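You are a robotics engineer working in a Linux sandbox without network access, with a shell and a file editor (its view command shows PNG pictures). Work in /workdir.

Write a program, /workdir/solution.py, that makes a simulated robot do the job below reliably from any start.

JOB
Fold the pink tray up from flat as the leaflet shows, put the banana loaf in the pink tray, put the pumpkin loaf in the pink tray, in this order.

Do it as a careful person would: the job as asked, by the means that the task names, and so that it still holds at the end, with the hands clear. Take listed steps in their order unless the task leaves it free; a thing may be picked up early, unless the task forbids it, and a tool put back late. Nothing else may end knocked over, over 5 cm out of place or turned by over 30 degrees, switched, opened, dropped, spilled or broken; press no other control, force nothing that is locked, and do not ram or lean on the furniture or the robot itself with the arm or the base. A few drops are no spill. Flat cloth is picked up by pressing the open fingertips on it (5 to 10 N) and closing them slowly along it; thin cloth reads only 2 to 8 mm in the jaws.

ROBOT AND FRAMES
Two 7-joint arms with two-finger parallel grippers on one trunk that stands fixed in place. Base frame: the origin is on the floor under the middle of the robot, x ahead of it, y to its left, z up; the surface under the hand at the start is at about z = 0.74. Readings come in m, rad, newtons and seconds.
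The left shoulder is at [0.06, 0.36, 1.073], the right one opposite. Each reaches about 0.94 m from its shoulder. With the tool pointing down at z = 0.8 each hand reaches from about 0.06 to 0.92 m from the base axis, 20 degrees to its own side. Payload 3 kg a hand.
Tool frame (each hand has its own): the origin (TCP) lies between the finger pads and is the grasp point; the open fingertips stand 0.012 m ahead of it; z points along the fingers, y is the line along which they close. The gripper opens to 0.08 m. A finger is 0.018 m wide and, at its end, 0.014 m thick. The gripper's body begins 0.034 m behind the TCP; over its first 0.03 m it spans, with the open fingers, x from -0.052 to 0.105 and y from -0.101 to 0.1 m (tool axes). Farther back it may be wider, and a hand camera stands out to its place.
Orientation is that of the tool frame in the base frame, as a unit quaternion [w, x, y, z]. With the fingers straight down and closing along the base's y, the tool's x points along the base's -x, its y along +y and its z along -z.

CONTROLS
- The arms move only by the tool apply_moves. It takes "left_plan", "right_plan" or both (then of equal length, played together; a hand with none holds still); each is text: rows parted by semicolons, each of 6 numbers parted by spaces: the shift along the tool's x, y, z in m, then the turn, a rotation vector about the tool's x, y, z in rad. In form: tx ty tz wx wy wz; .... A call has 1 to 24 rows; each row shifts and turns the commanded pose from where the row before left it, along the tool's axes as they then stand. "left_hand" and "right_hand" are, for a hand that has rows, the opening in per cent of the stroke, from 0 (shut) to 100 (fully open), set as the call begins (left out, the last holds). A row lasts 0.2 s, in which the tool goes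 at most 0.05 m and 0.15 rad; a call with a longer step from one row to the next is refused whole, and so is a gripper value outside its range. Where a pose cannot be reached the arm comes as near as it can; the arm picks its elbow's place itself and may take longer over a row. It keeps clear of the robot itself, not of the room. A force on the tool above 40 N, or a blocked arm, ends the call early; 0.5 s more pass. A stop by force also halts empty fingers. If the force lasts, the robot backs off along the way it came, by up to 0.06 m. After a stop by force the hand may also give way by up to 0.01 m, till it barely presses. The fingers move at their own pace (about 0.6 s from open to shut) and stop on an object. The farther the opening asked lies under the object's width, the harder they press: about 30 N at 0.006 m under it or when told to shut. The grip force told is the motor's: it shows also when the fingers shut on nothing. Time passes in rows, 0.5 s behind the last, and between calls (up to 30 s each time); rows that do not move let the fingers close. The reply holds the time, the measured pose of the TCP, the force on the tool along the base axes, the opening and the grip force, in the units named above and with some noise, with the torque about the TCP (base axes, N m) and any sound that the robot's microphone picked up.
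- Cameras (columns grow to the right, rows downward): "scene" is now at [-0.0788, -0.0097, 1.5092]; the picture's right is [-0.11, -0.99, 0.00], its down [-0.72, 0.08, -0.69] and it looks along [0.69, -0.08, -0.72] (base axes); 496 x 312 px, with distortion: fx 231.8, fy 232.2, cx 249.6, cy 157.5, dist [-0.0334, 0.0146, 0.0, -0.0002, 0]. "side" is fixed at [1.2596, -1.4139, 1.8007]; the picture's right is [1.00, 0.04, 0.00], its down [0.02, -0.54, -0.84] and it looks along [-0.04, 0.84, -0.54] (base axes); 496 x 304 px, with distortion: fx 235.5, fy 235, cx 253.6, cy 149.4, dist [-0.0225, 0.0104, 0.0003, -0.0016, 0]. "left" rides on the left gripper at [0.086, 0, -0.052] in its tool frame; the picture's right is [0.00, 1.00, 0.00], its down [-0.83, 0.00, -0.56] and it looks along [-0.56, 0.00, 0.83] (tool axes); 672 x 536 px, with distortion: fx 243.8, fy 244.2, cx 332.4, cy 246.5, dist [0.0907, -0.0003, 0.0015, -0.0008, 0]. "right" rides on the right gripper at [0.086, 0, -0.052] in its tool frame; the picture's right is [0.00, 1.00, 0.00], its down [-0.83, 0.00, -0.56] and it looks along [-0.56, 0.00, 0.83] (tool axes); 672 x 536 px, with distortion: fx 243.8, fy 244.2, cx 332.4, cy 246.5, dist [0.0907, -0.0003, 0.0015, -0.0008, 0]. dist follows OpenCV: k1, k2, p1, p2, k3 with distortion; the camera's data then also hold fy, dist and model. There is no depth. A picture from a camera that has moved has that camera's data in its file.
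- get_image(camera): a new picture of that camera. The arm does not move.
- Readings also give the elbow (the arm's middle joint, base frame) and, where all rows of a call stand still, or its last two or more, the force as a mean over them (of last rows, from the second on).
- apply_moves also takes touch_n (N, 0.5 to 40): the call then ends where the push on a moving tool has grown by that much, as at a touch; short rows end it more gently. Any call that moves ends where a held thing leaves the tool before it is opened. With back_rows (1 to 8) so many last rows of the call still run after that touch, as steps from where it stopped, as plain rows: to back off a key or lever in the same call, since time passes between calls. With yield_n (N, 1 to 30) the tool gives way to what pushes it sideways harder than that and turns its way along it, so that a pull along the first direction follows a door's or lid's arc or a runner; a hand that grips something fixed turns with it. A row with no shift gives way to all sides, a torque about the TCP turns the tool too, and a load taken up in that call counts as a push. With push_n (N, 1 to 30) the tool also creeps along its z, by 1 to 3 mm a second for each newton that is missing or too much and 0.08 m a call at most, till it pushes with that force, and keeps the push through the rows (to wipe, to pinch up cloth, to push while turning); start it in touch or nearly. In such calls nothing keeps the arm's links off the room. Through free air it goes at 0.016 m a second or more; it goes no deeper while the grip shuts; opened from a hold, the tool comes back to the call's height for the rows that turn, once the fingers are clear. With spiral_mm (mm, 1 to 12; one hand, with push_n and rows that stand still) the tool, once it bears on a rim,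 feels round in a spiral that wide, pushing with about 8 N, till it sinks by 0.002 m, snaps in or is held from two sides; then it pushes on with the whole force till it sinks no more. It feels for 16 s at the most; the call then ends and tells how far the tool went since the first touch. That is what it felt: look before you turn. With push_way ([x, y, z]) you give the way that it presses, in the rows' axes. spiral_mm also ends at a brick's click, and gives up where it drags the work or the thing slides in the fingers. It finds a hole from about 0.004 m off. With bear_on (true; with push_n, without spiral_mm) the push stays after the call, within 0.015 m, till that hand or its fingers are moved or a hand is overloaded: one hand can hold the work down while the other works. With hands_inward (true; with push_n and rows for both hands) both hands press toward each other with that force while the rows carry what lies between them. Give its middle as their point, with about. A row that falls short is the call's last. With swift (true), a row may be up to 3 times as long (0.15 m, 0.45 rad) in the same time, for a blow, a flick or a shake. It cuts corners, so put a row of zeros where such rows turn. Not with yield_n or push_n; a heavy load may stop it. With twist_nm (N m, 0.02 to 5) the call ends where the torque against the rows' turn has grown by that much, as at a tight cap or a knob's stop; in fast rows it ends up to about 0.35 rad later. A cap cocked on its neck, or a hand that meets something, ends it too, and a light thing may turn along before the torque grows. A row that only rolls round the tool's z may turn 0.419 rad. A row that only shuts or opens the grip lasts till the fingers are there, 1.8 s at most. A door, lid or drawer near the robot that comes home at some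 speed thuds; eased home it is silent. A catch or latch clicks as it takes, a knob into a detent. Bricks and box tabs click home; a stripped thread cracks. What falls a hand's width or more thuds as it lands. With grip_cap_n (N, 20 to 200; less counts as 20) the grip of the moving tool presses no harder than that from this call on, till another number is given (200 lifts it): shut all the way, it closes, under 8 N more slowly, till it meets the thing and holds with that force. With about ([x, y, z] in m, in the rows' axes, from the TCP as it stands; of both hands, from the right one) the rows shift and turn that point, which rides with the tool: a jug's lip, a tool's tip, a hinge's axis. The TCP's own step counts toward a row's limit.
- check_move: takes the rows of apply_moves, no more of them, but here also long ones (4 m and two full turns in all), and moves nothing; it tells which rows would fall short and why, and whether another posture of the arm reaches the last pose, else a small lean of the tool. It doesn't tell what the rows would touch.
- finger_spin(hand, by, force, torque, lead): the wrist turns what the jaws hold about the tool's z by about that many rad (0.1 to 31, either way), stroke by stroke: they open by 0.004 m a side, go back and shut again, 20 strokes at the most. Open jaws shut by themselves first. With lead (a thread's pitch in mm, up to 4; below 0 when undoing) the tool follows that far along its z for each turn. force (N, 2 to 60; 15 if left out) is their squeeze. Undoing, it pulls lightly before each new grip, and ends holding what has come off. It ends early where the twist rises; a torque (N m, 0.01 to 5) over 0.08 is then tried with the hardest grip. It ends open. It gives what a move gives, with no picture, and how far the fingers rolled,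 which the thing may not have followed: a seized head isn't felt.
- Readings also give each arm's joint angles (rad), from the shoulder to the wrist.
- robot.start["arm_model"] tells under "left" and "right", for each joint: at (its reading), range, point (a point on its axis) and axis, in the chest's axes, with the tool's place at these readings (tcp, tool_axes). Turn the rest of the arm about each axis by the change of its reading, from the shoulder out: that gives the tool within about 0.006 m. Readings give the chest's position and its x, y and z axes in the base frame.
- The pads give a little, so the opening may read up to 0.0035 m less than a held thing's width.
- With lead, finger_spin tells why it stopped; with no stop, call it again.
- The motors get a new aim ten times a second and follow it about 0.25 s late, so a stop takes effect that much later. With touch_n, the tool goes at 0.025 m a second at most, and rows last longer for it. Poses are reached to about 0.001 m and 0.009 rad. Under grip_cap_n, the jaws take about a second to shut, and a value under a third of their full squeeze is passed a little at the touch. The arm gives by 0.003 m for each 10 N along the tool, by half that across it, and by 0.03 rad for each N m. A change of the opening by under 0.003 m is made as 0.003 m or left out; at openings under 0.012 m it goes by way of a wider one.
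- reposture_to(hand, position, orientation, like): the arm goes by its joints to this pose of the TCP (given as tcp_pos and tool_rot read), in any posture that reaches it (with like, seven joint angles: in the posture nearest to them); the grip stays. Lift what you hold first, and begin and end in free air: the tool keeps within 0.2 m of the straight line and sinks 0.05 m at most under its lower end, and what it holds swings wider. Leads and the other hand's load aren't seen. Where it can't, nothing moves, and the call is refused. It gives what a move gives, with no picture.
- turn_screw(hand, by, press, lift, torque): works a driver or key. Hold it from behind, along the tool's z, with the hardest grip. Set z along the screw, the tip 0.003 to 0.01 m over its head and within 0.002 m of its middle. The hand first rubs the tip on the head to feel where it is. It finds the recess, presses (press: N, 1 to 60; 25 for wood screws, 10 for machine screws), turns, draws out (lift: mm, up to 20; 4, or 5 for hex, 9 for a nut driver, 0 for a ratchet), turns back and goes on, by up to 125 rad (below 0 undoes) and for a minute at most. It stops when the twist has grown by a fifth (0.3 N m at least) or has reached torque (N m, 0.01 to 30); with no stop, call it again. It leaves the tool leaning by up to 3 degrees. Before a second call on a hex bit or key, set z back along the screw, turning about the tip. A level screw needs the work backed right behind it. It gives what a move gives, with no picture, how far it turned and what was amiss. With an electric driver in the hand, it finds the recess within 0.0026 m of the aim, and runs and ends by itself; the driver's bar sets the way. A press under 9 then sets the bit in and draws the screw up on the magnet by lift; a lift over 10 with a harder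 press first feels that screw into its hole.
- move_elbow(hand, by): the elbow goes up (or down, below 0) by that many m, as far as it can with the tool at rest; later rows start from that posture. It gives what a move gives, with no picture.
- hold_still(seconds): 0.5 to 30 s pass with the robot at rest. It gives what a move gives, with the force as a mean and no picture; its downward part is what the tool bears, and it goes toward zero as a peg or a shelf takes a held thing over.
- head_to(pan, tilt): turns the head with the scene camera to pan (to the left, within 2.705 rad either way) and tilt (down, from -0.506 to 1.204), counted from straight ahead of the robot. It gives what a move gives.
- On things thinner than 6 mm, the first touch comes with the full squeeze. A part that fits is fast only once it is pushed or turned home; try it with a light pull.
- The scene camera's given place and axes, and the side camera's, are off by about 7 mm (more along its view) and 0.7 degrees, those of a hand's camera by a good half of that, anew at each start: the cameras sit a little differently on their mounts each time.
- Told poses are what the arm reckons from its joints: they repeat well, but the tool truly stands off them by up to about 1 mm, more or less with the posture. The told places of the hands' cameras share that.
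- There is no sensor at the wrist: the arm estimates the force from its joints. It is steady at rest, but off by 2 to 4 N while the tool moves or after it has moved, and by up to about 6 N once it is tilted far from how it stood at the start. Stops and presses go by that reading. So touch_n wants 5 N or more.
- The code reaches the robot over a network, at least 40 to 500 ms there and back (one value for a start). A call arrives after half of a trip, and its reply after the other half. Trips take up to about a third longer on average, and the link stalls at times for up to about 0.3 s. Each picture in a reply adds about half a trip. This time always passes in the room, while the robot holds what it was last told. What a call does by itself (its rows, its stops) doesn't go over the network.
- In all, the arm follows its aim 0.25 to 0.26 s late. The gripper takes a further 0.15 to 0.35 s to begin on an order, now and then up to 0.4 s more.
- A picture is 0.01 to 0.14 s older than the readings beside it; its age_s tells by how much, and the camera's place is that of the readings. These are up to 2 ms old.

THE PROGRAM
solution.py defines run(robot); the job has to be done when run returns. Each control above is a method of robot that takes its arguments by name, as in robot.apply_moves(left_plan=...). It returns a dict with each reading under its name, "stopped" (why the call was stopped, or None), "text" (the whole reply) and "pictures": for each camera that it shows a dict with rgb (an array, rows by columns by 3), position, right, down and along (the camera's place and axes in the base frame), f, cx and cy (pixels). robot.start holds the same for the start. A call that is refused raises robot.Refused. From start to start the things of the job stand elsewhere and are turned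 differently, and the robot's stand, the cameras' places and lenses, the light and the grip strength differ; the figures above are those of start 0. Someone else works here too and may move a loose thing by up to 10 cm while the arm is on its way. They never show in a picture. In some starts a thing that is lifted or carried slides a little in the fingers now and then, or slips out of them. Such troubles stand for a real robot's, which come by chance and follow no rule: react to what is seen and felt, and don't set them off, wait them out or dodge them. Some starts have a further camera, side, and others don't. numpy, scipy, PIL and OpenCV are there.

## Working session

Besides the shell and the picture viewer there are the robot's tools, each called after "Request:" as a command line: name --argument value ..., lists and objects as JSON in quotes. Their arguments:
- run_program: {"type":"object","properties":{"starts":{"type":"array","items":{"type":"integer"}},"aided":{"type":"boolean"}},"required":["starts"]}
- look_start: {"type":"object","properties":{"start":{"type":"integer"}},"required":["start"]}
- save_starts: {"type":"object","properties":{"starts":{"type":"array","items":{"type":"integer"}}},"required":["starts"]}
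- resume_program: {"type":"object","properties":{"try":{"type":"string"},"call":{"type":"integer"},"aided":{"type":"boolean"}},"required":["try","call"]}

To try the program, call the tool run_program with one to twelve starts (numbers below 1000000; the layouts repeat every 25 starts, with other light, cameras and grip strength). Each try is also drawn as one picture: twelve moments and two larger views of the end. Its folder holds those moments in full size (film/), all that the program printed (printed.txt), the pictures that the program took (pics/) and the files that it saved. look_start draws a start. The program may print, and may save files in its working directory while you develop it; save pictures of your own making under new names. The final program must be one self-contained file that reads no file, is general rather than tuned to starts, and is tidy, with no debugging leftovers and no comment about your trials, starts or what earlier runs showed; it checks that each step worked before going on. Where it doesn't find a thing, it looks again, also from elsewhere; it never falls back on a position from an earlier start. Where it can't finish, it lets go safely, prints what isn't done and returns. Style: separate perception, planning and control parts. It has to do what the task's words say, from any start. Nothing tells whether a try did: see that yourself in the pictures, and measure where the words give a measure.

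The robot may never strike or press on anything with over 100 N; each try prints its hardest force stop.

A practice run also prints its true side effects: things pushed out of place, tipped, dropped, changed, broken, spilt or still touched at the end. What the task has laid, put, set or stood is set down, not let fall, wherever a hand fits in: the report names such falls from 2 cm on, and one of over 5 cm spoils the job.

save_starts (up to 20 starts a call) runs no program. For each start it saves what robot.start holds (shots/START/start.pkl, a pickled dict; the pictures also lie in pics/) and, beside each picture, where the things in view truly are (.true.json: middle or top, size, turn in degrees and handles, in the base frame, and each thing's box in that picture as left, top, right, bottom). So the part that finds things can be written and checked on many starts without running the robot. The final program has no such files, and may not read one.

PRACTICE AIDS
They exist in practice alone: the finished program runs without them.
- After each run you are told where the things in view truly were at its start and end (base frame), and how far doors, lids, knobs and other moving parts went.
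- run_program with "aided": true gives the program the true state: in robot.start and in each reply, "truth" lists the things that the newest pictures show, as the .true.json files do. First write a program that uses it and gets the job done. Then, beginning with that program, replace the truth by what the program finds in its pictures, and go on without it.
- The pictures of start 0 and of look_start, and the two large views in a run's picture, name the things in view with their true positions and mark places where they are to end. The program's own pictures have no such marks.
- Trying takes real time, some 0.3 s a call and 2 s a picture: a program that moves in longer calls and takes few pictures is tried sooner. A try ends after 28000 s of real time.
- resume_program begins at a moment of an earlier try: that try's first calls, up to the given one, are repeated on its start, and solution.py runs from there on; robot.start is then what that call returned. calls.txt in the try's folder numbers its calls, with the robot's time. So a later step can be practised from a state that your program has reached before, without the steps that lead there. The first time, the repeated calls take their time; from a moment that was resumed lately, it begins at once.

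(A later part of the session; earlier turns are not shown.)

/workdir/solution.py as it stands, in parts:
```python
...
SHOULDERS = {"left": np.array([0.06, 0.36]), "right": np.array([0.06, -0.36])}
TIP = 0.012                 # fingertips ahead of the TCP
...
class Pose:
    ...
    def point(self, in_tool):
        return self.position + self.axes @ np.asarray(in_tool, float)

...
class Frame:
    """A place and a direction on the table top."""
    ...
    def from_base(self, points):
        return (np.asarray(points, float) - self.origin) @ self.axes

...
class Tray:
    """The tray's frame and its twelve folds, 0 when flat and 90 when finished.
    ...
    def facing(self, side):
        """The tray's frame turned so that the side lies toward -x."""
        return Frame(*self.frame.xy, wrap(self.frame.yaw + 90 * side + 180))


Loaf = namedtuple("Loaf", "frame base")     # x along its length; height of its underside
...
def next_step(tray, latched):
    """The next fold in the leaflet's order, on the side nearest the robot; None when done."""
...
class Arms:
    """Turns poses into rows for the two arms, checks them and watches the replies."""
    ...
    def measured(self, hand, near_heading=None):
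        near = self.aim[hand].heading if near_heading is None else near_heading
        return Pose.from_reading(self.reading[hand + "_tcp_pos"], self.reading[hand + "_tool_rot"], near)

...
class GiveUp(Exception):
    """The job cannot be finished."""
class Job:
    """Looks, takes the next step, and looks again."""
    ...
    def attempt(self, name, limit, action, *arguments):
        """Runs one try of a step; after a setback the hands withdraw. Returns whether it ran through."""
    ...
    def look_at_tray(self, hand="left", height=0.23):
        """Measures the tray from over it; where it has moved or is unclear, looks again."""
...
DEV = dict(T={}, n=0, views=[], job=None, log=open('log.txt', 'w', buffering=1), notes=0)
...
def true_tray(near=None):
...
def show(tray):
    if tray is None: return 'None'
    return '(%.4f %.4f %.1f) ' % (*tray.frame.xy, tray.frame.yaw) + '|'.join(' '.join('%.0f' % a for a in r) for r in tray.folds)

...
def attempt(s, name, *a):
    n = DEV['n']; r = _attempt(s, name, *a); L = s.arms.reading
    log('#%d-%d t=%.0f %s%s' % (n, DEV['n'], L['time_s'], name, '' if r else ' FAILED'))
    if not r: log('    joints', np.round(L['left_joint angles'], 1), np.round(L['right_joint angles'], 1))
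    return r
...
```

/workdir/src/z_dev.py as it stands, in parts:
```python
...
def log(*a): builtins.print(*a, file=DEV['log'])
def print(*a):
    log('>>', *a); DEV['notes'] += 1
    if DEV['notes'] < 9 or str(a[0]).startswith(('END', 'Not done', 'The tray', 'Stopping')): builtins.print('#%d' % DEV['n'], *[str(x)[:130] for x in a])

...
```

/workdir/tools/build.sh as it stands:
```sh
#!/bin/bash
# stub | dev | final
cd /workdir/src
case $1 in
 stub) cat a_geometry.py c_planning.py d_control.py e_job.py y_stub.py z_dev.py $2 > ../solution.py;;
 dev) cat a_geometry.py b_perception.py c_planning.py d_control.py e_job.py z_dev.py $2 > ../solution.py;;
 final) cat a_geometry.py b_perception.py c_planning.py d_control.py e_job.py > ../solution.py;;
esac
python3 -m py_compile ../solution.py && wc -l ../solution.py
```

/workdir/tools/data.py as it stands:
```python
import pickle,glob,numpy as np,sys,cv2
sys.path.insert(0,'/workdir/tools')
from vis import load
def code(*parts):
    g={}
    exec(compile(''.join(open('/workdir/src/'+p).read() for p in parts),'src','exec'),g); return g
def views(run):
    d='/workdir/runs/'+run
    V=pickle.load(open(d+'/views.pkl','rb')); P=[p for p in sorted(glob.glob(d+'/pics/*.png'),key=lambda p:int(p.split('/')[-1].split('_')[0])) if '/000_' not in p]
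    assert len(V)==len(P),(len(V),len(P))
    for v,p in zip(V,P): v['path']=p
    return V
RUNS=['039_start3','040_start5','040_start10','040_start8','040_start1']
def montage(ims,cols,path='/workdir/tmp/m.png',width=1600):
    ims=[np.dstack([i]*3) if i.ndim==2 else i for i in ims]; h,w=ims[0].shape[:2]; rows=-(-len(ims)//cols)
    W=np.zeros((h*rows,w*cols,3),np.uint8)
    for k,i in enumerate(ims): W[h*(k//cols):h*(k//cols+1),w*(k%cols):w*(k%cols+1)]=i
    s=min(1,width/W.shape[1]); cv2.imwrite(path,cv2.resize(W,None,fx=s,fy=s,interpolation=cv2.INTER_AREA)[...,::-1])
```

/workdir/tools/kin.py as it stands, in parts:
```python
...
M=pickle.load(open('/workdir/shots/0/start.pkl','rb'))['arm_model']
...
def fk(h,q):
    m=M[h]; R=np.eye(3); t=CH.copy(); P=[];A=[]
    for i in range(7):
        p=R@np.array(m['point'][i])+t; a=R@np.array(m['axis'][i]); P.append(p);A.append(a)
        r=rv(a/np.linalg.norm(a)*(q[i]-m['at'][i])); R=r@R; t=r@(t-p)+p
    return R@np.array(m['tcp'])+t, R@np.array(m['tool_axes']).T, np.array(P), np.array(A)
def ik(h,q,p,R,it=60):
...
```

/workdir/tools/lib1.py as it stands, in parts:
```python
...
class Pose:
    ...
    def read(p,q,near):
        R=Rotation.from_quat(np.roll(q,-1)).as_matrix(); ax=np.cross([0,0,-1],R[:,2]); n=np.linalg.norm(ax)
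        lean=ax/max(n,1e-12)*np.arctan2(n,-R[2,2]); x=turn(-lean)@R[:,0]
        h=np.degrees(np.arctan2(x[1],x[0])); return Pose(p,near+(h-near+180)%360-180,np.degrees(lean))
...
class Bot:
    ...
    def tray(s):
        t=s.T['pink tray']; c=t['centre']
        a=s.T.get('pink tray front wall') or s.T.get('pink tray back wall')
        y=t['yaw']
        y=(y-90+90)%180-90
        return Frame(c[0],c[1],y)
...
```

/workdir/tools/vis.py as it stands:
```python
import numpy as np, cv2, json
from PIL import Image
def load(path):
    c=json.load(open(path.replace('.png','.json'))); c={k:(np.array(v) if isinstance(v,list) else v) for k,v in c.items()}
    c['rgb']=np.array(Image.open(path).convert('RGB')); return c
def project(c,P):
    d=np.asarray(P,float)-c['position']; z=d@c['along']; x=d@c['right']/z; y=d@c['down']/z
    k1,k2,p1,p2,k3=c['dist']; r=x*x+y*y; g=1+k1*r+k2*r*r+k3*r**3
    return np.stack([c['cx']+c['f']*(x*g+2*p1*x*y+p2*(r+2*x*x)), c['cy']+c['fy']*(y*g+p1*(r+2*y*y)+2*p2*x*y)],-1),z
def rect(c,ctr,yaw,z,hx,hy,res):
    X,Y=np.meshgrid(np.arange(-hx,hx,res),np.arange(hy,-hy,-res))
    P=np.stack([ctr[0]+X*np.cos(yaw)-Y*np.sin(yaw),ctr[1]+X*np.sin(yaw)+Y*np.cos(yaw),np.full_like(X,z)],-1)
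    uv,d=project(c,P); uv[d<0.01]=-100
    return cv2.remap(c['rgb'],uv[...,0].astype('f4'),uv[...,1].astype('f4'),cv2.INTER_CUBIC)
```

```bash
cd /workdir; for s in 2 6 12; do grep -m1 -A3 CHECK runs/041_start$s/log.txt | cut -c1-520; done; grep -m1 -A3 CHECK runs/041_start0/log.txt | cut -c1-520; grep CHECK runs/041_start30/log.txt | tail -1 | cut -c1-500; echo; grep -v "held #" runs/041_start0/log.txt | cut -c1-170 | grep -v CHECK
```

```text
   CHECK #300 right hand would fall short: row 12, 15, 16, 17, 18, 19, 20 (row 12: the arm would meet the other arm; short by 0.008 m and 0.0 rad; another posture of the arm reaches the last pose)
>> tuck ear 2.2: a pose is out of reach
#287-306 t=432 tuck ear 2.2 FAILED
    joints [-0.1  0.1  0.4  2.6  1.   0.3 -2.2] [-1.5 -0.5  2.3  2.2  1.2  0.6 -1.6]
   CHECK #300 right hand would fall short: row 13, 16, 17, 18, 19, 20 (row 13: the arm would meet the other arm; short by 0.006 m and 0.0 rad; another posture of the arm reaches the last pose)
>> tuck ear 2.2: a pose is out of reach
#287-306 t=477 tuck ear 2.2 FAILED
    joints [-0.1  0.1  0.4  2.6  1.1  0.3 -2.3] [-1.5 -0.5  2.4  2.2  1.2  0.6 -1.6]
   CHECK #300 right hand would fall short: row 14, 15, 16, 17, 18, 19, 20 (row 14: the arm would meet the other arm; short by 0.008 m and 0.0 rad; another posture of the arm reaches the last pose)
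>> tuck ear 2.2: a pose is out of reach
#287-306 t=488 tuck ear 2.2 FAILED
    joints [-0.1  0.1  0.4  2.7  1.   0.3 -2.3] [-1.5 -0.5  2.3  2.2  1.2  0.6 -1.6]
   CHECK #444 left hand would fall short: row 8, 9 (row 8: the arm would meet the other arm; short by 0.036 m and 0.0 rad; no clear posture reaches the last pose from here)
>> moving the tray: a pose is out of reach
#443-444 t=578 moving the tray FAILED
    joints [-0.9 -0.2  0.5  2.5  0.2  0.8 -0.5] [ 0.2  0.9  0.9  1.4 -0.7  1.1  1.2]
   CHECK #594 right hand would fall short: row 10, 12, 14, 16 (row 10: the arm is stretched; short by 0.004 m and 0.0 rad; no clear posture reaches the last pose from here; it does with the tool turned by [0.384, -0.367, 0.0] rad about the base axes)

   cal [ 0.0033  0.0012 -0.0042  0.0403 -0.2217 -0.3457] (0.6840 0.1313 -0.8) 0 0 m0.07 true (0.6820 0.1310 -1.0) -0 
   cal [ 0.005   0.0011 -0.0037  0.0021 -0.0129 -0.0825] (0.6836 0.1293 -1.0) 0 0 m0.06 true (0.6820 0.1310 -1.0) -0 
   edge (array([0.473, 0.   ]), 0.0)
   loaves #25 p(0.572 -0.240 0.771 y101) b(0.662 -0.222 0.771 y102)  true b(0.662 -0.221 0.771 y102 t0) p(0.572 -0.239 0.771 y102 t0)
#0-25 t=29 surveying
   see #30 (0.6842 0.1310 -0.8) 0 0 0|0 0 0|0 0 0|0 0 0 m0.05 err [2.2 0.  0.2] fold 0
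#30-44 t=51 placing the tray to lift wall 2.0
   see #49 (0.5711 0.1878 -1.9) 0 0 0|0 0 0|0 0 0|0 0 0 m0.05 err [ 1.1 -0.2  0.1] fold 0
#49-69 t=80 lift wall 2.0
   see #74 (0.5727 0.1886 -0.8) 0 0 0|0 0 0|44 -0 -0|0 0 0 m0.05 err [1.7 0.6 0.2] fold 1
#74-95 t=116 crease wall 2.0
   see #100 (0.5786 0.1900 -1.6) 0 0 0|0 0 0|81 -1 -0|0 0 0 m0.07 err [ 2.6 -0.  -0.6] fold 2
#100-114 t=142 placing the tray to lift wall 0.0
   see #117 (0.5690 0.1895 -179.8) 0 0 0|0 0 0|81 -1 -0|0 0 0 m0.06 err [1.  0.5 0.2] fold 0
#117-137 t=173 lift wall 0.0
   see #142 (0.5722 0.1894 -177.7) 44 -0 -0|0 0 0|81 -1 -0|0 0 0 m0.05 err [2.2 0.4 0.3] fold 1
#142-163 t=211 crease wall 0.0
   see #168 (0.5770 0.1911 -178.5) 82 -1 -1|0 0 0|81 -1 -0|0 0 0 m0.08 err [ 3.   0.1 -0.5] fold 1
#168-188 t=243 tuck ear 0.1
   see #193 (0.5780 0.1911 -178.6) 81 80 -0|0 0 0|81 -1 -0|0 0 0 m0.06 err [ 2.   0.1 -0.6] fold 1
#193-213 t=277 tuck ear 0.2
   see #218 (0.5797 0.1906 -178.7) 81 80 82|0 0 0|81 -1 -0|0 0 0 m0.05 err [1.7 0.6 0.3] fold 2
#218-232 t=305 placing the tray to tuck ear 2.1
   see #235 (0.5692 0.1886 -0.1) 81 80 82|0 0 0|81 -1 -0|0 0 0 m0.06 err [ 1.2  0.6 -0.1] fold 1
#235-255 t=336 tuck ear 2.1
   see #260 (0.5712 0.1888 -0.1) 81 80 82|0 0 0|80 81 -1|0 0 0 m0.06 err [ 2.2  0.8 -0.1] fold 1
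#260-280 t=370 tuck ear 2.2
   see #285 (0.5735 0.1888 -0.1) 81 80 82|0 0 0|80 81 81|0 0 0 m0.05 err [ 1.5  0.8 -0.1] fold 2
#285-297 t=394 placing the tray to roll flap 3.0
   see #302 (0.5709 0.1890 -89.8) 81 80 82|0 0 0|80 81 81|0 0 0 m0.05 err [ 1.9 -0.   0.2] fold 1
   NOTE #336 heard: click, click
#302-354 t=464 roll flap 3.0
   see #359 (0.5753 0.1860 -90.0) 89 90 82|0 0 0|89 81 90|90 90 90 m0.05 err [ 2.3 -0.   0. ] fold 1
#359-375 t=496 placing the tray to roll flap 1.0
   see #378 (0.5714 0.1899 90.2) 89 90 82|0 0 0|89 81 90|90 90 90 m0.05 err [1.4 0.9 0.2] fold 1
   NOTE #412 heard: click, click
#378-430 t=562 roll flap 1.0
   see #435 (0.5738 0.1902 90.4) 89 90 90|90 90 90|89 90 90|90 90 90 m0.05 err [ 1.8  0.2 -0.6] fold 1
#25-435 t=570 folding
   loaves #440 p(0.572 -0.240 0.771 y101) b(0.662 -0.222 0.771 y102)  true b(0.662 -0.221 0.771 y102 t0) p(0.572 -0.239 0.771 y102 t0)
   loaves #443   true b(0.662 -0.221 0.771 y102 t0) p(0.572 -0.239 0.771 y102 t0)
   see #443 (0.5730 0.1890 90.2) 89 90 90|90 90 90|89 90 90|90 90 90 m0.10 err [ 1.  -1.  -0.8] fold 1
>> moving the tray: a pose is out of reach
#443-444 t=578 moving the tray FAILED
    joints [-0.9 -0.2  0.5  2.5  0.2  0.8 -0.5] [ 0.2  0.9  0.9  1.4 -0.7  1.1  1.2]
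   loaves #447 p(0.572 -0.240 0.771 y101) b(0.662 -0.222 0.771 y102)  true b(0.662 -0.221 0.771 y102 t0) p(0.572 -0.239 0.771 y102 t0)
   loaves #450   true b(0.662 -0.221 0.771 y102 t0) p(0.572 -0.239 0.771 y102 t0)
   see #450 (0.5730 0.1890 90.2) 89 90 90|90 90 90|89 90 90|90 90 90 m0.10 err [ 1.  -1.  -0.8] fold 1
>> moving the tray: a pose is out of reach
#450-451 t=586 moving the tray FAILED
    joints [-0.9 -0.2  0.5  2.5  0.2  0.8 -0.5] [ 0.2  0.9  0.9  1.4 -0.7  1.1  1.2]
   loaves #454 p(0.572 -0.240 0.771 y101) b(0.662 -0.222 0.771 y102)  true b(0.662 -0.221 0.771 y102 t0) p(0.572 -0.239 0.771 y102 t0)
   loaves #457   true b(0.662 -0.221 0.771 y102 t0) p(0.572 -0.239 0.771 y102 t0)
   see #457 (0.5732 0.1891 90.2) 89 90 90|90 90 90|89 90 90|90 90 90 m0.10 err [ 1.2 -0.9 -0.8] fold 1
>> moving the tray: a pose is out of reach
#457-458 t=593 moving the tray FAILED
    joints [-0.9 -0.2  0.5  2.5  0.2  0.8 -0.5] [ 0.2  0.9  0.9  1.4 -0.7  1.1  1.2]
   loaves #461 p(0.572 -0.240 0.771 y101) b(0.662 -0.222 0.771 y102)  true b(0.662 -0.221 0.771 y102 t0) p(0.572 -0.239 0.771 y102 t0)
   loaves #464   true b(0.662 -0.221 0.771 y102 t0) p(0.572 -0.239 0.771 y102 t0)
   see #464 (0.5726 0.1891 90.2) 89 90 90|90 90 90|89 90 90|90 90 90 m0.11 err [ 0.6 -0.9 -0.8] fold 1
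>> moving the tray: a pose is out of reach
#464-465 t=601 moving the tray FAILED
    joints [-0.9 -0.2  0.5  2.5  0.1  0.8 -0.5] [ 0.2  0.9  0.9  1.4 -0.7  1.1  1.2]
   loaves #468 p(0.572 -0.240 0.771 y101) b(0.662 -0.222 0.771 y102)  true b(0.662 -0.221 0.771 y102 t0) p(0.572 -0.239 0.771 y102 t0)
   loaves #471   true b(0.662 -0.221 0.771 y102 t0) p(0.572 -0.239 0.771 y102 t0)
   see #471 (0.5726 0.1894 90.2) 89 90 90|90 90 90|89 90 90|90 90 90 m0.09 err [ 0.6 -0.6 -0.8] fold 1
   loaves #474 b(0.662 -0.221 0.771 y101) p(0.572 -0.240 0.771 y102)  true b(0.662 -0.221 0.771 y102 t0) p(0.572 -0.239 0.771 y102 t0)
   loaf #477 (0.662 -0.221 0.771 y101)  true b(0.662 -0.221 0.771 y102 t0) p(0.572 -0.239 0.771 y102 t0)
   loaf #489 (0.661 -0.220 0.783 y281)  true b(0.661 -0.221 0.785 y101 t0) p(0.572 -0.239 0.771 y102 t0)
#471-489 t=623 picking the banana loaf up
   loaf #492 (0.661 -0.220 0.783 y281)  true b(0.661 -0.221 0.785 y101 t0) p(0.572 -0.239 0.771 y102 t0)
   loaf #501 (0.574 0.205 0.835 y180)  true b(0.572 0.205 0.835 y0 t0) p(0.572 -0.239 0.771 y102 t0)
   see #501 (0.5724 0.1892 90.2) 89 90 90|90 90 90|89 90 90|90 90 90 m0.34 err [ 0.4 -0.8 -0.8] fold 1
#489-509 t=643 setting the banana loaf down
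   loaves #512 b(0.574 0.202 0.766 y0)  true b(0.570 0.205 0.766 y0 t0) p(0.572 -0.239 0.771 y102 t0)
   loaves #515 p(0.571 -0.241 0.771 y102)  true b(0.570 0.205 0.766 y0 t0) p(0.572 -0.239 0.771 y102 t0)
   loaves #518 b(0.575 0.203 0.766 y0)  true b(0.570 0.205 0.766 y0 t0) p(0.572 -0.239 0.771 y102 t0)
   see #518 (0.5728 0.1890 90.3) 89 90 90|90 90 90|89 90 90|90 90 90 m0.31 err [ 0.8 -1.  -0.7] fold 1
#518-526 t=665 making room
   loaves #529 b(0.573 0.233 0.766 y3)  true b(0.569 0.235 0.766 y2 t0) p(0.572 -0.239 0.771 y102 t0)
   loaves #532 p(0.571 -0.241 0.771 y102)  true b(0.569 0.235 0.766 y2 t0) p(0.572 -0.239 0.771 y102 t0)
   loaves #535 b(0.574 0.232 0.766 y2)  true b(0.569 0.235 0.766 y2 t0) p(0.572 -0.239 0.771 y102 t0)
   see #535 (0.5730 0.1892 90.2) 89 90 90|90 90 90|89 90 90|90 90 90 m0.13 err [ 2.  -0.8 -0.8] fold 1
   loaves #538 p(0.572 -0.240 0.771 y101)  true b(0.569 0.235 0.766 y2 t0) p(0.572 -0.239 0.771 y102 t0)
   loaf #541 (0.572 -0.240 0.771 y102)  true b(0.569 0.235 0.766 y2 t0) p(0.572 -0.239 0.771 y102 t0)
   loaf #553 (0.571 -0.238 0.781 y282)  true b(0.569 0.235 0.766 y2 t0) p(0.571 -0.240 0.784 y102 t0)
#535-553 t=688 picking the pumpkin loaf up
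   loaf #556 (0.571 -0.238 0.781 y282)  true b(0.569 0.235 0.766 y2 t0) p(0.571 -0.240 0.784 y102 t0)
   loaf #565 (0.570 0.166 0.840 y180)  true b(0.569 0.235 0.766 y2 t0) p(0.572 0.167 0.837 y0 t0)
   see #565 (0.5745 0.1892 90.3) 89 90 86|87 108 83|112 90 90|96 47 42 m0.22 err [ 3.5 -0.8 -0.7] fold 46
      true (0.5710 0.1900 91.0) 89 90 90|90 90 90|89 90 90|90 90 89
#553-573 t=710 setting the pumpkin loaf down
   loaves #578 b(0.574 0.232 0.766 y3) p(0.582 0.164 0.766 y1)  true b(0.569 0.236 0.766 y2 t0) p(0.577 0.166 0.766 y0 t0)
   loaves #581 b(0.574 0.232 0.766 y2) p(0.582 0.164 0.766 y0)  true b(0.569 0.236 0.766 y2 t0) p(0.577 0.166 0.766 y0 t0)
   see #581 (0.5749 0.1886 90.3) 89 90 86|87 108 83|112 90 90|96 47 42 m0.29 err [ 3.9 -1.4 -0.7] fold 46
      true (0.5710 0.1900 91.0) 89 90 90|90 90 90|89 90 90|90 90 89
#435-581 t=714 loading
>> Not done: folding the tray.
>> END real 823
```

```bash
cd /workdir && grep -v "held #" runs/041_start33/log.txt | cut -c1-200 | sed -n '36,62p'; sed -n '405,436p' runs/041_start33/calls.txt | cut -c1-150
```

```text
#382-398 t=659 placing the tray to roll flap 3.0
   see #401 (0.6135 0.2199 -89.0) 89 83 90|90 90 90|89 90 85|0 0 0 m0.05 err [-0.5  0.9  1. ] fold 2
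>> roll flap 3.0: the double wall is not in the jaws
#401-435 t=720 roll flap 3.0 FAILED
    joints [ 0.5  0.5 -0.7  2.   0.4  0.8 -2.9] [ 0.2  1.   0.8  1.4 -0.7  1.1 -0.4]
   see #440 None m15.98 
      true (0.4340 -0.3120 -29.0) 88 90 89|86 78 58|89 89 90|90 88 92
   see #443 None m14.19 
      true (0.4340 -0.3120 -29.0) 88 90 89|86 78 58|89 89 90|90 88 92
   see #446 None m23.54 
      true (0.4340 -0.3120 -29.0) 88 90 89|86 78 58|89 89 90|90 88 92
   see #449 None m11.42 
      true (0.4340 -0.3120 -29.0) 88 90 89|86 78 58|89 89 90|90 88 92
   see #452 None m12.80 
      true (0.4340 -0.3120 -29.0) 88 90 89|86 78 58|89 89 90|90 88 92
   see #455 None m16.08 
      true (0.4340 -0.3120 -29.0) 88 90 89|86 78 58|89 89 90|90 88 92
>> folding: the tray cannot be made out
#25-455 t=751 folding FAILED
    joints [ 1.4  0.2 -1.1  2.2  0.2  0.8  0.1] [-0.6 -0.4  0.8  2.6  0.4  0.8 -0.1]
   see #458 None m16.07 
      true (0.4340 -0.3120 -29.0) 88 90 89|86 78 58|89 89 90|90 88 92
   see #461 None m14.23 
      true (0.4340 -0.3120 -29.0) 88 90 89|86 78 58|89 89 90|90 88 92
   see #464 None m24.33 
      true (0.4340 -0.3120 -29.0) 88 90 89|86 78 58|89 89 90|90 88 92
   see #467 None m11.40 
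405 670.5 s apply_moves
406 670.9 s check_move
407 674.2 s apply_moves
408 674.6 s check_move
409 676.7 s apply_moves
410 677.1 s check_move
411 680.9 s apply_moves
412 681.3 s check_move
413 687.2 s apply_moves
414 687.6 s check_move
415 691.7 s apply_moves
416 692.2 s check_move
417 695.7 s apply_moves
418 696.1 s check_move
419 701.8 s apply_moves
420 702.2 s check_move
421 703.8 s apply_moves
422 704.2 s check_move
423 706.1 s apply_moves
424 706.5 s check_move
425 708.1 s apply_moves
426 708.5 s check_move
427 710.6 s apply_moves
428 711.0 s check_move
429 712.5 s apply_moves
430 712.9 s check_move
431 715.4 s apply_moves
432 715.8 s check_move
433 718.1 s apply_moves
434 718.5 s check_move
435 720.4 s apply_moves
436 720.8 s check_move
```

```bash
cd /workdir && ls runs/041_start33/ runs/041_start33/film | head -40 | tr '\n' ' '; head -c 600 runs/041_start33/calls.txt; for s in 0 2 4 6 7 9 11 12 30 33; do echo "== $s"; grep -E "^ +(cal|edge)" runs/041_start$s/log.txt | cut -c1-130 | tail -2; python3 - <<E
import re,numpy as np
L=open('runs/041_start$s/log.txt').read().split('\n'); R=[]
for l in L:
    m=re.search(r'see #(\d+).* m(\S+) err \[(.*)\] fold (\d+)',l)
    if m: R.append([int(m[1]),float(m[2]),*map(float,m[3].split()),int(m[4])])
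R=np.array(R); print('n',len(R),'none',sum('None m' in l for l in L),'mean err',R[:,2:5].mean(0).round(1),'max',np.abs(R[:,2:]).max(0),'misfit>0.17',[(int(r[0]),r[1]) for r in R if r[1]>0.17])
E
done 2>&1 | sed 's/np.float64//g'
```

```text
runs/041_start33/: calls.txt film film.png log.txt pics printed.txt solution.py views.pkl  runs/041_start33/film: 00_0s.png 01_39s.png 02_63s.png 03_101s.png 04_150s.png 05_216s.png 06_268s.png 07_372s.png 08_511s.png 09_669s.png 10_742s.png 11_824s.png 1 0.2 s check_move
2 2.1 s apply_moves
3 2.6 s check_move
4 5.1 s apply_moves
5 5.5 s get_image
6 6.6 s check_move
7 8.5 s apply_moves
8 8.9 s get_image
9 9.5 s check_move
10 13.2 s apply_moves
11 13.7 s get_image
12 14.3 s check_move
13 20.0 s apply_moves
14 20.4 s get_image
15 21.7 s check_move
16 24.8 s apply_moves
17 25.2 s check_move
18 28.9 s apply_moves
19 29.4 s get_image
20 30.0 s check_move
21 33.7 s apply_moves
22 34.1 s get_image
23 35.1 s check_move
24 38.4 s apply_moves
25 38.9 s get_image
26 39.7 s check_move
27 41.8 s apply_moves
28 42.2 s check_move
29 45.5 s apply_moves
30 46== 0
   cal [ 0.005   0.0011 -0.0037  0.0021 -0.0129 -0.0825] (0.6836 0.1293 -1.0) 0 0 m0.06 true (0.6820 0.1310 -1.0) -0 
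   edge (array([0.473, 0.   ]), 0.0)
n 26 none 0 mean err [ 1.7 -0.1 -0.3] max [ 3.9  1.4  0.8 46. ] misfit>0.17 [(501, (0.34)), (518, (0.31)), (565, (0.22)), (581, (0.29))]
== 2
   cal [ 0.0041  0.0012 -0.0064 -0.0683  0.2215  0.0947] (0.7325 0.1596 -8.8) 0 0 m0.04 true (0.7340 0.1590 -9.0) 0 0
   edge (array([0.47, 0.  ]), 0.0)
n 16 none 0 mean err [-1.5  0.2 -0.3] max [2.6 0.9 0.7 2. ] misfit>0.17 []
== 4
   cal [ 0.003   0.0047 -0.0019 -0.2145  0.1308 -0.1127] (0.7028 0.0951 -27.8) 0  m0.09 true (0.7030 0.0960 -27.0) 0 
   edge (array([0.521, 0.   ]), 0.0)
n 27 none 0 mean err [ 0.1 -0.4 -0.2] max [1.5 1.3 0.8 2. ] misfit>0.17 [(607, (0.23))]
== 6
   cal [ 0.0013  0.0013  0.0024  0.1122 -0.0433 -0.0454] (0.7036 0.0373 -8.0) 0 0 m0.09 true (0.7030 0.0380 -9.0) 0 0
   edge (array([0.471, 0.   ]), 0.0)
n 16 none 0 mean err [ 0.3 -0.5 -0.3] max [1.1 1.2 0.7 2. ] misfit>0.17 []
== 7
   cal [-0.0017 -0.0006  0.0016  0.0349 -0.1001 -0.3151] (0.6869 0.0942 -23.6) 0  m0.09 true (0.6870 0.0940 -24.0) 0 
   edge (array([0.471, 0.   ]), 0.0)
n 27 none 1 mean err [-0.5 -0.   0.3] max [ 1.7  1.4  1.  41. ] misfit>0.17 [(526, (0.27)), (545, (0.32)), (592, (0.3)), (611, (0.21))]
== 9
   cal [-0.0008 -0.0037  0.0034 -0.1261 -0.0147 -0.0045] (0.7177 0.0688 3.6) 0 0  m0.08 true (0.7180 0.0690 4.0) -0 0
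   edge (array([0.521, 0.   ]), 0.0)
n 26 none 0 mean err [0.2 1.  0.2] max [1.8 1.9 0.6 2. ] misfit>0.17 []
== 11
   cal [-0.0015  0.0003 -0.0022  0.1284 -0.0666  0.0318] (0.7228 0.0445 6.8) 0 0  m0.08 true (0.7230 0.0460 7.0) -0 0
   edge (array([0.471, 0.   ]), 0.0)
n 27 none 0 mean err [ 0.2 -0.3 -0.2] max [ 1.3  0.9  0.7 90. ] misfit>0.17 [(522, (0.24)), (541, (0.23)), (588, (0.24)), (602, (0.33))]
== 12
   cal [ 0.0017 -0.0014 -0.0049 -0.1768 -0.0135 -0.0121] (0.6766 0.0497 -13.5) 0  m0.09 true (0.6780 0.0490 -14.0) 0 
   edge (array([0.47, 0.  ]), 0.0)
n 16 none 0 mean err [-1.   0.8  0.2] max [2.  1.7 0.7 2. ] misfit>0.17 []
== 30
   cal [ 0.0008 -0.0022 -0.0025 -0.0793  0.1011 -0.0169] (0.7397 0.2724 18.2) 0 0 m0.04 true (0.7420 0.2710 18.0) 0 0
   edge (array([0.52, 0.  ]), 0.0)
n 28 none 0 mean err [-0.3  1.   0.4] max [ 1.6  2.3  0.8 30. ] misfit>0.17 [(524, (0.19)), (541, (0.27)), (557, (0.3)), (573, (0.24))]
== 33
   cal [ 0.0021 -0.0002 -0.0041 -0.1119 -0.1419 -0.2251] (0.7038 0.2258 37.8) 0 0 m0.05 true (0.7040 0.2260 38.0) 0 0
   edge (array([0.52, 0.  ]), 0.0)
n 16 none 24 mean err [-0.5  0.2  0.3] max [1.4 0.9 1.  2. ] misfit>0.17 []
```

View /workdir/runs/041_start33/film.png

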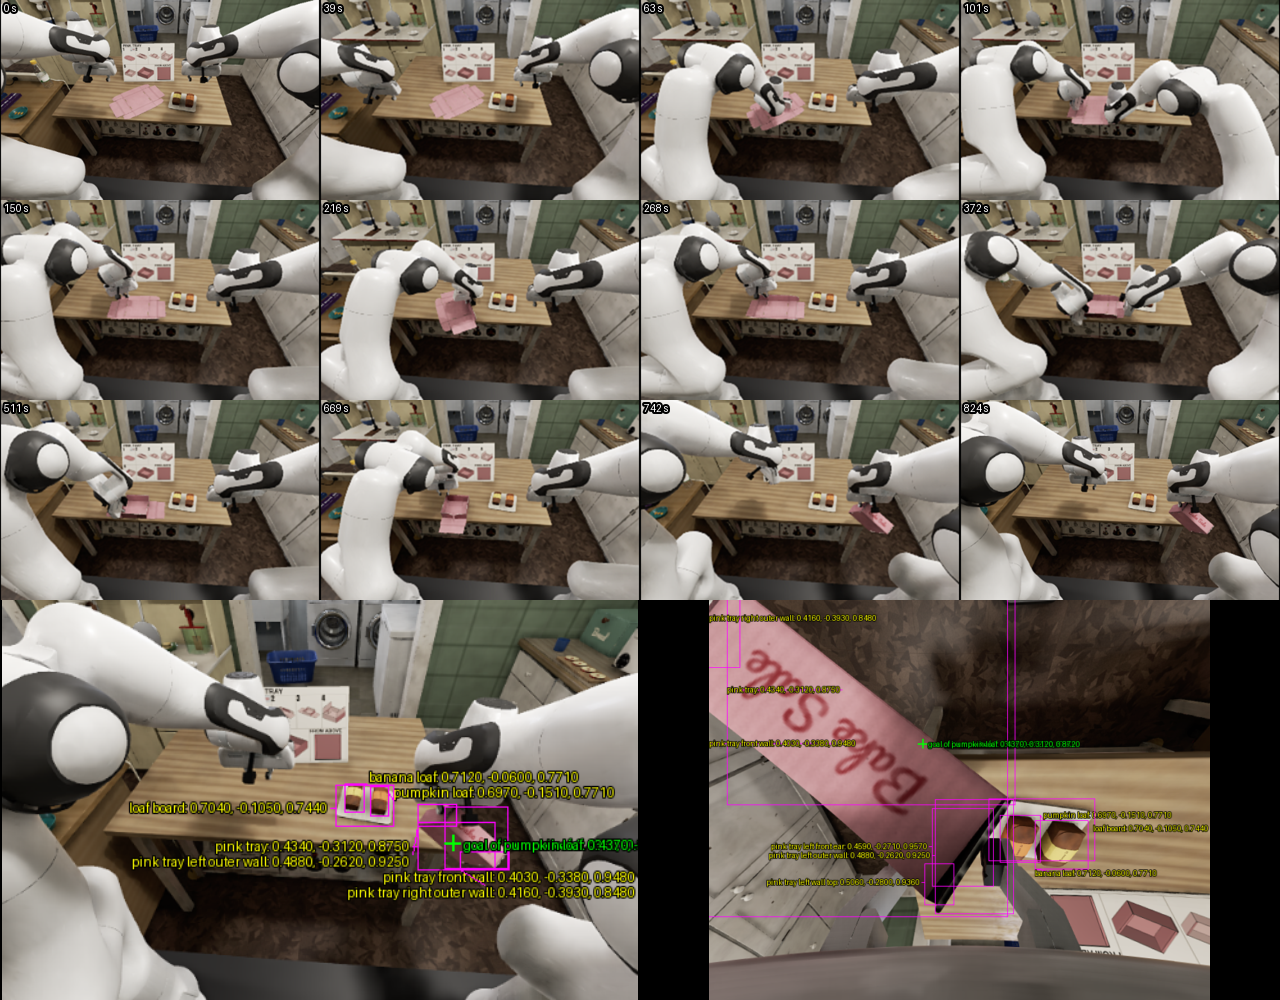

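```bash
cd /workdir && cat tools/kin.py | head -60; cat tools/k2.py | head -30
```

```text
import numpy as np, pickle
from scipy.spatial.transform import Rotation as Rot
from scipy.spatial import cKDTree
np.set_printoptions(precision=3, suppress=True, linewidth=160)
M=pickle.load(open('/workdir/shots/0/start.pkl','rb'))['arm_model']
CH=np.array([0,0,1.073])
def rv(v): return Rot.from_rotvec(v).as_matrix()
def rz(a): return rv([0,0,a])
DOWN=np.diag([-1.,1.,-1.])
def fk(h,q):
    m=M[h]; R=np.eye(3); t=CH.copy(); P=[];A=[]
    for i in range(7):
        p=R@np.array(m['point'][i])+t; a=R@np.array(m['axis'][i]); P.append(p);A.append(a)
        r=rv(a/np.linalg.norm(a)*(q[i]-m['at'][i])); R=r@R; t=r@(t-p)+p
    return R@np.array(m['tcp'])+t, R@np.array(m['tool_axes']).T, np.array(P), np.array(A)
def ik(h,q,p,R,it=60):
    q=np.array(q,float); lim=np.array(M[h]['range'])
    for k in range(it):
        a,B,P,A=fk(h,q); e=np.r_[p-a,0.3*Rot.from_matrix(R@B.T).as_rotvec()]
        if np.linalg.norm(e)<2e-4: break
        J=np.r_[np.cross(A,a-P).T,0.3*A.T]
        free=np.ones(7)
        for _ in range(2):
            Jf=J*free; d=Jf.T@np.linalg.solve(Jf@Jf.T+1e-4*np.eye(6),e)
            free=free*~(((q+d<lim[:,0])|(q+d>lim[:,1])))
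        d*=min(1,0.2/(np.abs(d).max()+1e-9)); q=np.clip(q+d,lim[:,0],lim[:,1])
    return q,np.linalg.norm(e)
def follow(h,q,poses,step=0.03):
    out=[]
    for p,R in poses:
        a,B,_,_=fk(h,q); d=Rot.from_matrix(B.T@R).as_rotvec(); n=max(1,int(max(np.linalg.norm(p-a)/step,np.linalg.norm(d)/0.15)))
        for i in range(1,n+1): q,e=ik(h,q,a+(p-a)*i/n,B@rv(d*i/n))
        out.append((q,e))
    return out
def boxpts(lo,hi,s=0.008):
    g=[np.linspace(a,b,max(2,int((b-a)/s)+1)) for a,b in zip(lo,hi)]
    G=np.stack(np.meshgrid(*g,indexing='ij'),-1).reshape(-1,3)
    return G[(np.isclose(G,lo)|np.isclose(G,hi)).any(1)]
HAND=np.r_[boxpts([-.022,-.092,-.045],[.022,.092,-.034]),boxpts([-.03,-.102,-.125],[.03,.102,-.045]),boxpts([-.052,-.013,-.08],[-.03,.013,-.04]),boxpts([.07,-.018,-.075],[.105,.018,-.037]),boxpts([.03,-.01,-.1],[.08,.01,-.06])]
def handpts(p,R,op=0.08):
    f=[boxpts([-.009,op/2,-.008],[.009,op/2+.014,.012],.005),boxpts([-.0105,op/2,-.034],[.0105,op/2+.026,-.016],.005)]
    f=np.concatenate(f); return np.r_[HAND,f,f*[1,-1,1]]@R.T+p
def spheres(h,q):
    a,B,P,A=fk(h,q); S=[]
    def cap(u,v,r):
        for s in np.linspace(0,1,max(2,int(np.linalg.norm(u-v)/0.02))): S.append(np.r_[u+(v-u)*s,r])
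    cap(P[1],P[3],0.075); cap(P[3],P[4],0.065); cap(P[4]-0.03*A[5],P[4]+0.03*A[5],0.07)
    cap(a-B[:,2]*0.15,a-B[:,2]*0.25,0.05)
    return np.array(S)
def clearance(ql,qr,ol=0.08,orr=0.08):
    a,B,_,_=fk('left',ql); c,D,_,_=fk('right',qr); L=handpts(a,B,ol); R=handpts(c,D,orr); SL=spheres('left',ql); SR=spheres('right',qr)
    tl,tr=cKDTree(L),cKDTree(R)
    hh=tl.query(R)[0].min(); ha=min((tl.query(SR[:,:3])[0]-SR[:,3]).min(),(tr.query(SL[:,:3])[0]-SL[:,3]).min())
    aa=(np.linalg.norm(SL[:,None,:3]-SR[None,:,:3],axis=2)-SL[:,None,3]-SR[None,:,3]).min()
    return np.array([hh,ha,aa])
def tool(camdeg,tilt=(0,0,0)): return rv(np.radians(tilt))@rz(np.radians(camdeg)-np.pi)@DOWN
FR=rz(-np.pi/2)
def at(c,pt,R,local=(0,0,0)): return np.array([c[0],c[1],0.74])+FR@(np.array(pt,float)-R@np.array(local,float)), FR@R
Q0={h:np.array(M[h]['at']) for h in M}
import sys; sys.path.insert(0,'/workdir/tools')
import kin
from kin import fk,ik,follow,clearance,Q0
exec(open('/workdir/tools/lib1.py').read())
np.set_printoptions(precision=3)
def sol(h,poses):
    a=Pose([0.5,0.3 if h=='left' else -0.15,0.95],180); P=[a]+[a.toward(poses[0],t) for t in(0.25,0.5,0.75)]+poses
    return follow(h,Q0[h],[(p.p,p.R) for p in P])[-1]
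def cl(L,R,ol,orr):
    a,ea=sol('left',[L]); c,ec=sol('right',[R]); return str(clearance(a,c,ol,orr))+('!' if max(ea,ec)>0.002 else '')
if __name__=='__main__':
    F=Frame(0.57,0.188,-2); H=F.pose([0.02,0.05,0.003],180,(-20,6,0),(0,0.014,TIP))
    for a,l in((80,15),(93,8),(100,5)):
        print(a,cl(H,F.pose([-0.079-0.04*np.cos(rad(a)),-0.062,0.0015+0.04*np.sin(rad(a))],270,(0,-l,0),(0,0.025,TIP)),0,0.05))
    for edge,y0 in((0.44,0.19),(0.54,0.24)):
      F=Frame(edge+0.095,y0,0)
      for xh,lb,yw,ls in((0.055,12,-0.03,0),(0.055,20,-0.04,0),(0.055,12,-0.045,10),(0.04,0,-0.05,10),(0.06,25,-0.05,0)):
        H=F.pose([xh,0.079,0.036],0,(0,lb,0),(0,0,0))
        print(edge,xh,lb,yw,ls,[cl(H,F.pose([-0.083+dx,yw,z],270,(ls,-l,0),(0,-0.02,TIP)),0.003,0.04) for dx,z,l in((0.032,0.055,15),(0.032,0.02,0))])
```

```bash
cd /workdir && cat > tmp/k5.py <<'E'
import sys; sys.path.insert(0,'/workdir/tools')
from kin import *
from data import code
g=code('a_geometry.py','c_planning.py'); Pose=g['Pose']
print(np.array(M['left']['range']).T)
for h,q in (('left',[-0.1,0.1,0.4,2.6,1.,0.3,-2.2]),('right',[-1.5,-0.5,2.3,2.2,1.2,0.6,-1.6]),('right',[-0.6,-0.4,0.8,2.6,0.4,0.8,-0.1]),('left',[1.4,0.2,-1.1,2.2,0.2,0.8,0.1]),('right',[0.2,0.9,0.9,1.4,-0.7,1.1,1.2])):
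    a,B,P,A=fk(h,q); print(h,q,'tcp',a,'elbow',P[3],'wrist',P[4])
for h in ('left','right'):
    p=g['rest_pose'](h)
    for j3 in (-0.6,-0.3,0,0.3,0.6):
      for j1 in (-0.5,0,0.5):
        q,e=ik(h,[j1,0,j3,2.3,0,0.9,0],p.position,p.axes); print(h,q,round(e,4),fk(h,q)[2][3])
E
python3 tmp/k5.py
```

```text
[[-2.862 -1.728 -2.862  0.105 -2.862 -0.576 -3.648]
 [ 2.862  1.728  2.862  3.037  2.862  3.124  2.077]]
left [-0.1, 0.1, 0.4, 2.6, 1.0, 0.3, -2.2] tcp [0.504 0.236 0.873] elbow [0.17  0.339 1.38 ] wrist [0.397 0.256 1.07 ]
right [-1.5, -0.5, 2.3, 2.2, 1.2, 0.6, -1.6] tcp [0.459 0.06  0.876] elbow [ 0.107 -0.157  1.324] wrist [ 0.365 -0.004  1.07 ]
right [-0.6, -0.4, 0.8, 2.6, 0.4, 0.8, -0.1] tcp [ 0.48  -0.28   0.994] elbow [ 0.036 -0.272  1.386] wrist [ 0.379 -0.273  1.195]
left [1.4, 0.2, -1.1, 2.2, 0.2, 0.8, 0.1] tcp [0.587 0.19  0.986] elbow [0.149 0.274 1.375] wrist [0.486 0.203 1.187]
right [0.2, 0.9, 0.9, 1.4, -0.7, 1.1, 1.2] tcp [0.552 0.189 0.944] elbow [ 0.321 -0.241  1.229] wrist [0.515 0.089 1.143]
left [-0.112 -0.204 -0.313  2.546 -0.088  0.791 -0.357] 0.0 [0.07  0.387 1.398]
left [ 0.092 -0.222 -0.518  2.544 -0.153  0.797 -0.308] 0.0 [0.064 0.401 1.397]
left [ 0.33  -0.264 -0.758  2.541 -0.251  0.81  -0.236] 0.0001 [0.055 0.422 1.394]
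left [-0.294 -0.195 -0.129  2.547 -0.035  0.789 -0.396] 0.0002 [0.075 0.376 1.399]
left [-0.059 -0.207 -0.367  2.546 -0.104  0.793 -0.345] 0.0 [0.069 0.39  1.398]
left [ 0.204 -0.239 -0.632  2.543 -0.196  0.802 -0.277] 0.0 [0.06  0.41  1.396]
left [-0.448 -0.194  0.025  2.547  0.007  0.789 -0.428] 0.0 [0.079 0.367 1.399]
left [-0.201 -0.199 -0.224  2.546 -0.062  0.79  -0.377] 0.0 [0.072 0.381 1.399]
left [ 0.054 -0.218 -0.48   2.545 -0.14   0.796 -0.318] 0.0 [0.065 0.398 1.397]
left [-0.592 -0.197  0.17   2.546  0.047  0.79  -0.458] 0.0 [0.083 0.358 1.399]
left [-0.346 -0.195 -0.077  2.547 -0.021  0.789 -0.407] 0.0 [0.076 0.373 1.399]
left [-0.114 -0.204 -0.311  2.546 -0.087  0.791 -0.358] 0.0001 [0.07  0.387 1.398]
left [-0.733 -0.204  0.313  2.546  0.088  0.791 -0.488] 0.0 [0.087 0.35  1.398]
left [-0.491 -0.194  0.069  2.547  0.019  0.789 -0.437] 0.0 [0.08  0.364 1.399]
left [-0.459 -0.194  0.037  2.547  0.01   0.789 -0.43 ] 0.0 [0.079 0.366 1.399]
right [ 0.293 -0.289 -0.099  2.641 -0.04   0.788  0.227] 0.0002 [ 0.052 -0.371  1.399]
right [ 0.384 -0.292 -0.191  2.641 -0.077  0.79   0.255] 0.0 [ 0.053 -0.38   1.399]
right [ 0.615 -0.314 -0.427  2.638 -0.18   0.798  0.332] 0.0002 [ 0.058 -0.403  1.397]
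right [-0.001 -0.293  0.202  2.641  0.082  0.79   0.136] 0.0 [ 0.046 -0.343  1.399]
right [ 0.243 -0.288 -0.047  2.641 -0.019  0.788  0.211] 0.0 [ 0.051 -0.366  1.399]
right [ 0.474 -0.299 -0.283  2.64  -0.116  0.792  0.284] 0.0 [ 0.055 -0.388  1.398]
right [-0.136 -0.304  0.341  2.639  0.141  0.794  0.092] 0.0 [ 0.044 -0.33   1.398]
right [ 0.098 -0.289  0.102  2.641  0.041  0.788  0.167] 0.0001 [ 0.048 -0.353  1.399]
right [ 0.33  -0.29  -0.136  2.641 -0.055  0.789  0.238] 0.0 [ 0.052 -0.375  1.399]
right [-0.28  -0.323  0.489  2.637  0.208  0.803  0.041] 0.0 [ 0.041 -0.314  1.396]
right [-0.046 -0.296  0.249  2.64   0.101  0.791  0.121] 0.0 [ 0.045 -0.339  1.399]
right [ 0.173 -0.288  0.025  2.641  0.01   0.788  0.19 ] 0.0001 [ 0.049 -0.36   1.399]
right [-0.412 -0.349  0.623  2.634  0.278  0.814 -0.011] 0.0001 [ 0.038 -0.298  1.393]
right [-0.198 -0.311  0.405  2.639  0.169  0.797  0.07 ] 0.0 [ 0.042 -0.323  1.397]
right [ 0.032 -0.291  0.169  2.641  0.068  0.789  0.146] 0.0001 [ 0.047 -0.347  1.399]
```

```bash
cd /workdir && cat > tools/resume.py <<'E'
"""resume.py RUN N [probe.py]: builds solution.py that goes on from picture call N of RUN"""
import sys,pickle,re,subprocess,numpy as np
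run,n=sys.argv[1],int(sys.argv[2]); d='/workdir/runs/'+run
V=pickle.load(open(d+'/views.pkl','rb')); v=[v for v in V if v['n']<=n][-1]
mounts={w['hand']:w['mount'].tolist() for w in V}
L=open(d+'/log.txt').read(); m=re.search(r'edge \(array\(\[(.*?),(.*?)\]\), (\S+?)\)',L)
e=v['expected']; loaves=v['loaves']
s='''

def restore(job):
    job.eyes.mounts = {h: np.array(m) for h, m in %r.items()}
    job.edge = Frame(%s, %s, %s)
    job.tray = Tray(Frame(%r, %r, %r), %r)
    job.latched, job.worked = %r, %r
    job.loaves = {k: Loaf(Frame(*l[:3]), l[3]) for k, l in %r.items()}
    DEV['n'] = %d
Job.survey = restore
'''%(mounts,m[1],m[2],m[3],float(e[0]),float(e[1]),float(e[2]),e[3].round(1).tolist(),set(v['latched']),set(v['worked']),{k:[float(x) for x in l] for k,l in loaves.items()},n)
if len(sys.argv)>3: s+=open(sys.argv[3]).read()
open('/workdir/tmp/extra.py','w').write(s); subprocess.run(['/workdir/tools/build.sh','dev','/workdir/tmp/extra.py'])
E
cat > tmp/p1.py <<'E'
_move = Arms.move
def move(s, paths, *a, **k):
    try: return _move(s, paths, *a, **k)
    finally:
        if DEV.get('trace'):
            s.robot.get_image(camera='right'); L = s.reading; job = DEV['job']
            F = DEV['frame']; p = F.from_base(s.measured('right').point([0, 0, TIP]))
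            log('   mv', list(paths), 'tip', p, 'op %.4f ff %.1f' % (L['right_opening'], L['right_finger_force']), L['right_force'], show(true_tray(job.tray)))
Arms.move = move
def probe(job):
    job.look_at_tray(); step = next_step(job.tray, job.latched); DEV['frame'] = job.tray.facing(step.side)
    for h in SHOULDERS:
        log(h, job.arms.reading[h + '_elbow'], job.arms.reading[h + '_joint angles'])
    DEV['trace'] = True
    job.attempt('x', 3, job.fold, step, 0)
    DEV['trace'] = False
    for h in SHOULDERS:
        log(h, job.arms.reading[h + '_elbow'], job.arms.reading[h + '_joint angles'])
        r = job.arms.robot.move_elbow(hand=h, by=0.2); log(r['time_s'], r[h + '_elbow'], r[h + '_joint angles'])
    raise GiveUp('probe')
Job.fold_tray = probe
E
python3 tools/resume.py 041_start33 401 tmp/p1.py
```

```text
1612 ../solution.py
```

Request:
resume_program --try "041_start33" --call 401 --aided true

```text
start 33: the program ran to its end; ended at 765 s after 83 calls; force stops 0; side effects: none; picture: runs/042_start33/film.png
truly, at the start (base frame, m): pink tray middle [0.704, 0.226, 0.741], turned 128.0 degrees; banana loaf middle [0.711, -0.059, 0.771], turned 171.0 degrees; pink tray inside top [0.701, 0.224, 0.743], turned 128.0 degrees; pumpkin loaf middle [0.697, -0.15, 0.771], turned 171.0 degrees; loaf board middle [0.704, -0.105, 0.744], turned 171.0 degrees; pink tray right inner wall middle [0.601, 0.36, 0.741], turned to 0.0 degrees (shut 90.0, open 0.0); pink tray right wall top middle [0.619, 0.337, 0.741], turned to 0.0 degrees (shut 90.0, open 0.0); pink tray right back ear middle [0.551, 0.254, 0.741], turned to 0.0 degrees (shut 90.0, open 0.0); pink tray right outer wall middle [0.637, 0.313, 0.741], turned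 to 0.0 degrees (shut 90.0, open 0.0); pink tray right front ear middle [0.717, 0.381, 0.741], turned to 0.0 degrees (shut 90.0, open 0.0); pink tray left back ear middle [0.692, 0.071, 0.741], turned to 0.0 degrees (shut 90.0, open 0.0); pink tray back wall middle [0.621, 0.162, 0.741], turned to 0.0 degrees (shut 90.0, open 0.0); pink tray front wall middle [0.788, 0.29, 0.741], turned to 0.0 degrees (shut 90.0, open 0.0); pink tray left inner wall middle [0.808, 0.092, 0.741], turned to 0.0 degrees (shut 90.0, open 0.0); pink tray left wall top middle [0.79, 0.115, 0.741], turned to 0.0 degrees (shut 90.0, open 0.0); pink tray left outer wall middle [0.772, 0.139, 0.741], turned to 0.0 degrees (shut 90.0, open 0.0)
truly, at the end (base frame, m): pink tray middle [0.615, 0.222, 0.741], turned 1.0 degrees; banana loaf middle [0.711, -0.059, 0.771], turned 171.0 degrees; pink tray inside top [0.615, 0.226, 0.743], turned 1.0 degrees; pumpkin loaf middle [0.697, -0.15, 0.771], turned 171.0 degrees; pink tray left wall top middle [0.534, 0.22, 0.795], turned to 89.2 degrees (shut 90.0, open 0.0); pink tray left inner wall middle [0.538, 0.22, 0.769], turned to 90.0 degrees (shut 90.0, open 0.0); pink tray left outer wall middle [0.531, 0.22, 0.768], turned to 89.5 degrees (shut 90.0, open 0.0); pink tray left front ear middle [0.535, 0.176, 0.767], turned to 89.6 degrees (shut 90.0, open 0.0); pink tray left back ear middle [0.534, 0.264, 0.767], turned to 89.6 degrees (shut 90.0, open 0.0); pink tray front wall middle [0.616, 0.142, 0.768], turned to 89.3 degrees (shut 90.0, open 0.0); pink tray back wall middle [0.613, 0.301, 0.768], turned to 89.3 degrees (shut 90.0, open 0.0); pink tray right wall top middle [0.695, 0.223, 0.795], turned to 87.7 degrees (shut 90.0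, open 0.0); pink tray right inner wall middle [0.691, 0.223, 0.769], turned to 91.5 degrees (shut 90.0, open 0.0); pink tray right outer wall middle [0.698, 0.223, 0.768], turned to 89.5 degrees (shut 90.0, open 0.0); pink tray right front ear middle [0.696, 0.18, 0.767], turned to 89.6 degrees (shut 90.0, open 0.0); pink tray right back ear middle [0.694, 0.267, 0.767], turned to 89.6 degrees (shut 90.0, open 0.0)
truly, parts that move: pink tray right inner wall turns from 90 (shut) to 0 (open) degrees: 0 at the start, 0 to 109.2 on the way, 91.5 at the end; pink tray right wall top turns from 90 (shut) to 0 (open) degrees: 0 at the start, -0.2 to 99.2 on the way, 87.7 at the end; pink tray right back ear turns from 90 (shut) to 0 (open) degrees: 0 at the start, -10 to 161.1 on the way, 89.6 at the end; pink tray right outer wall turns from 90 (shut) to 0 (open) degrees: 0 at the start, -0.1 to 90.5 on the way, 89.5 at the end; pink tray right front ear turns from 90 (shut) to 0 (open) degrees: 0 at the start, -8.9 to 162.4 on the way, 89.6 at the end; pink tray left back ear turns from 90 (shut) to 0 (open) degrees: 0 at the start, -10 to 162.4 on the way, 89.6 at the end; pink tray back wall turns from 90 (shut) to 0 (open) degrees: 0 at the start, 0 to 141.2 on the way, 89.3 at the end; pink tray front wall turns from 90 (shut) to 0 (open) degrees: 0 at the start, 0 to 140.7 on the way, 89.3 at the end
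#484 Stopping: probe.
#484 Not done: putting the banana loaf in the tray, putting the pumpkin loaf in the tray.
#484 END real 144
```

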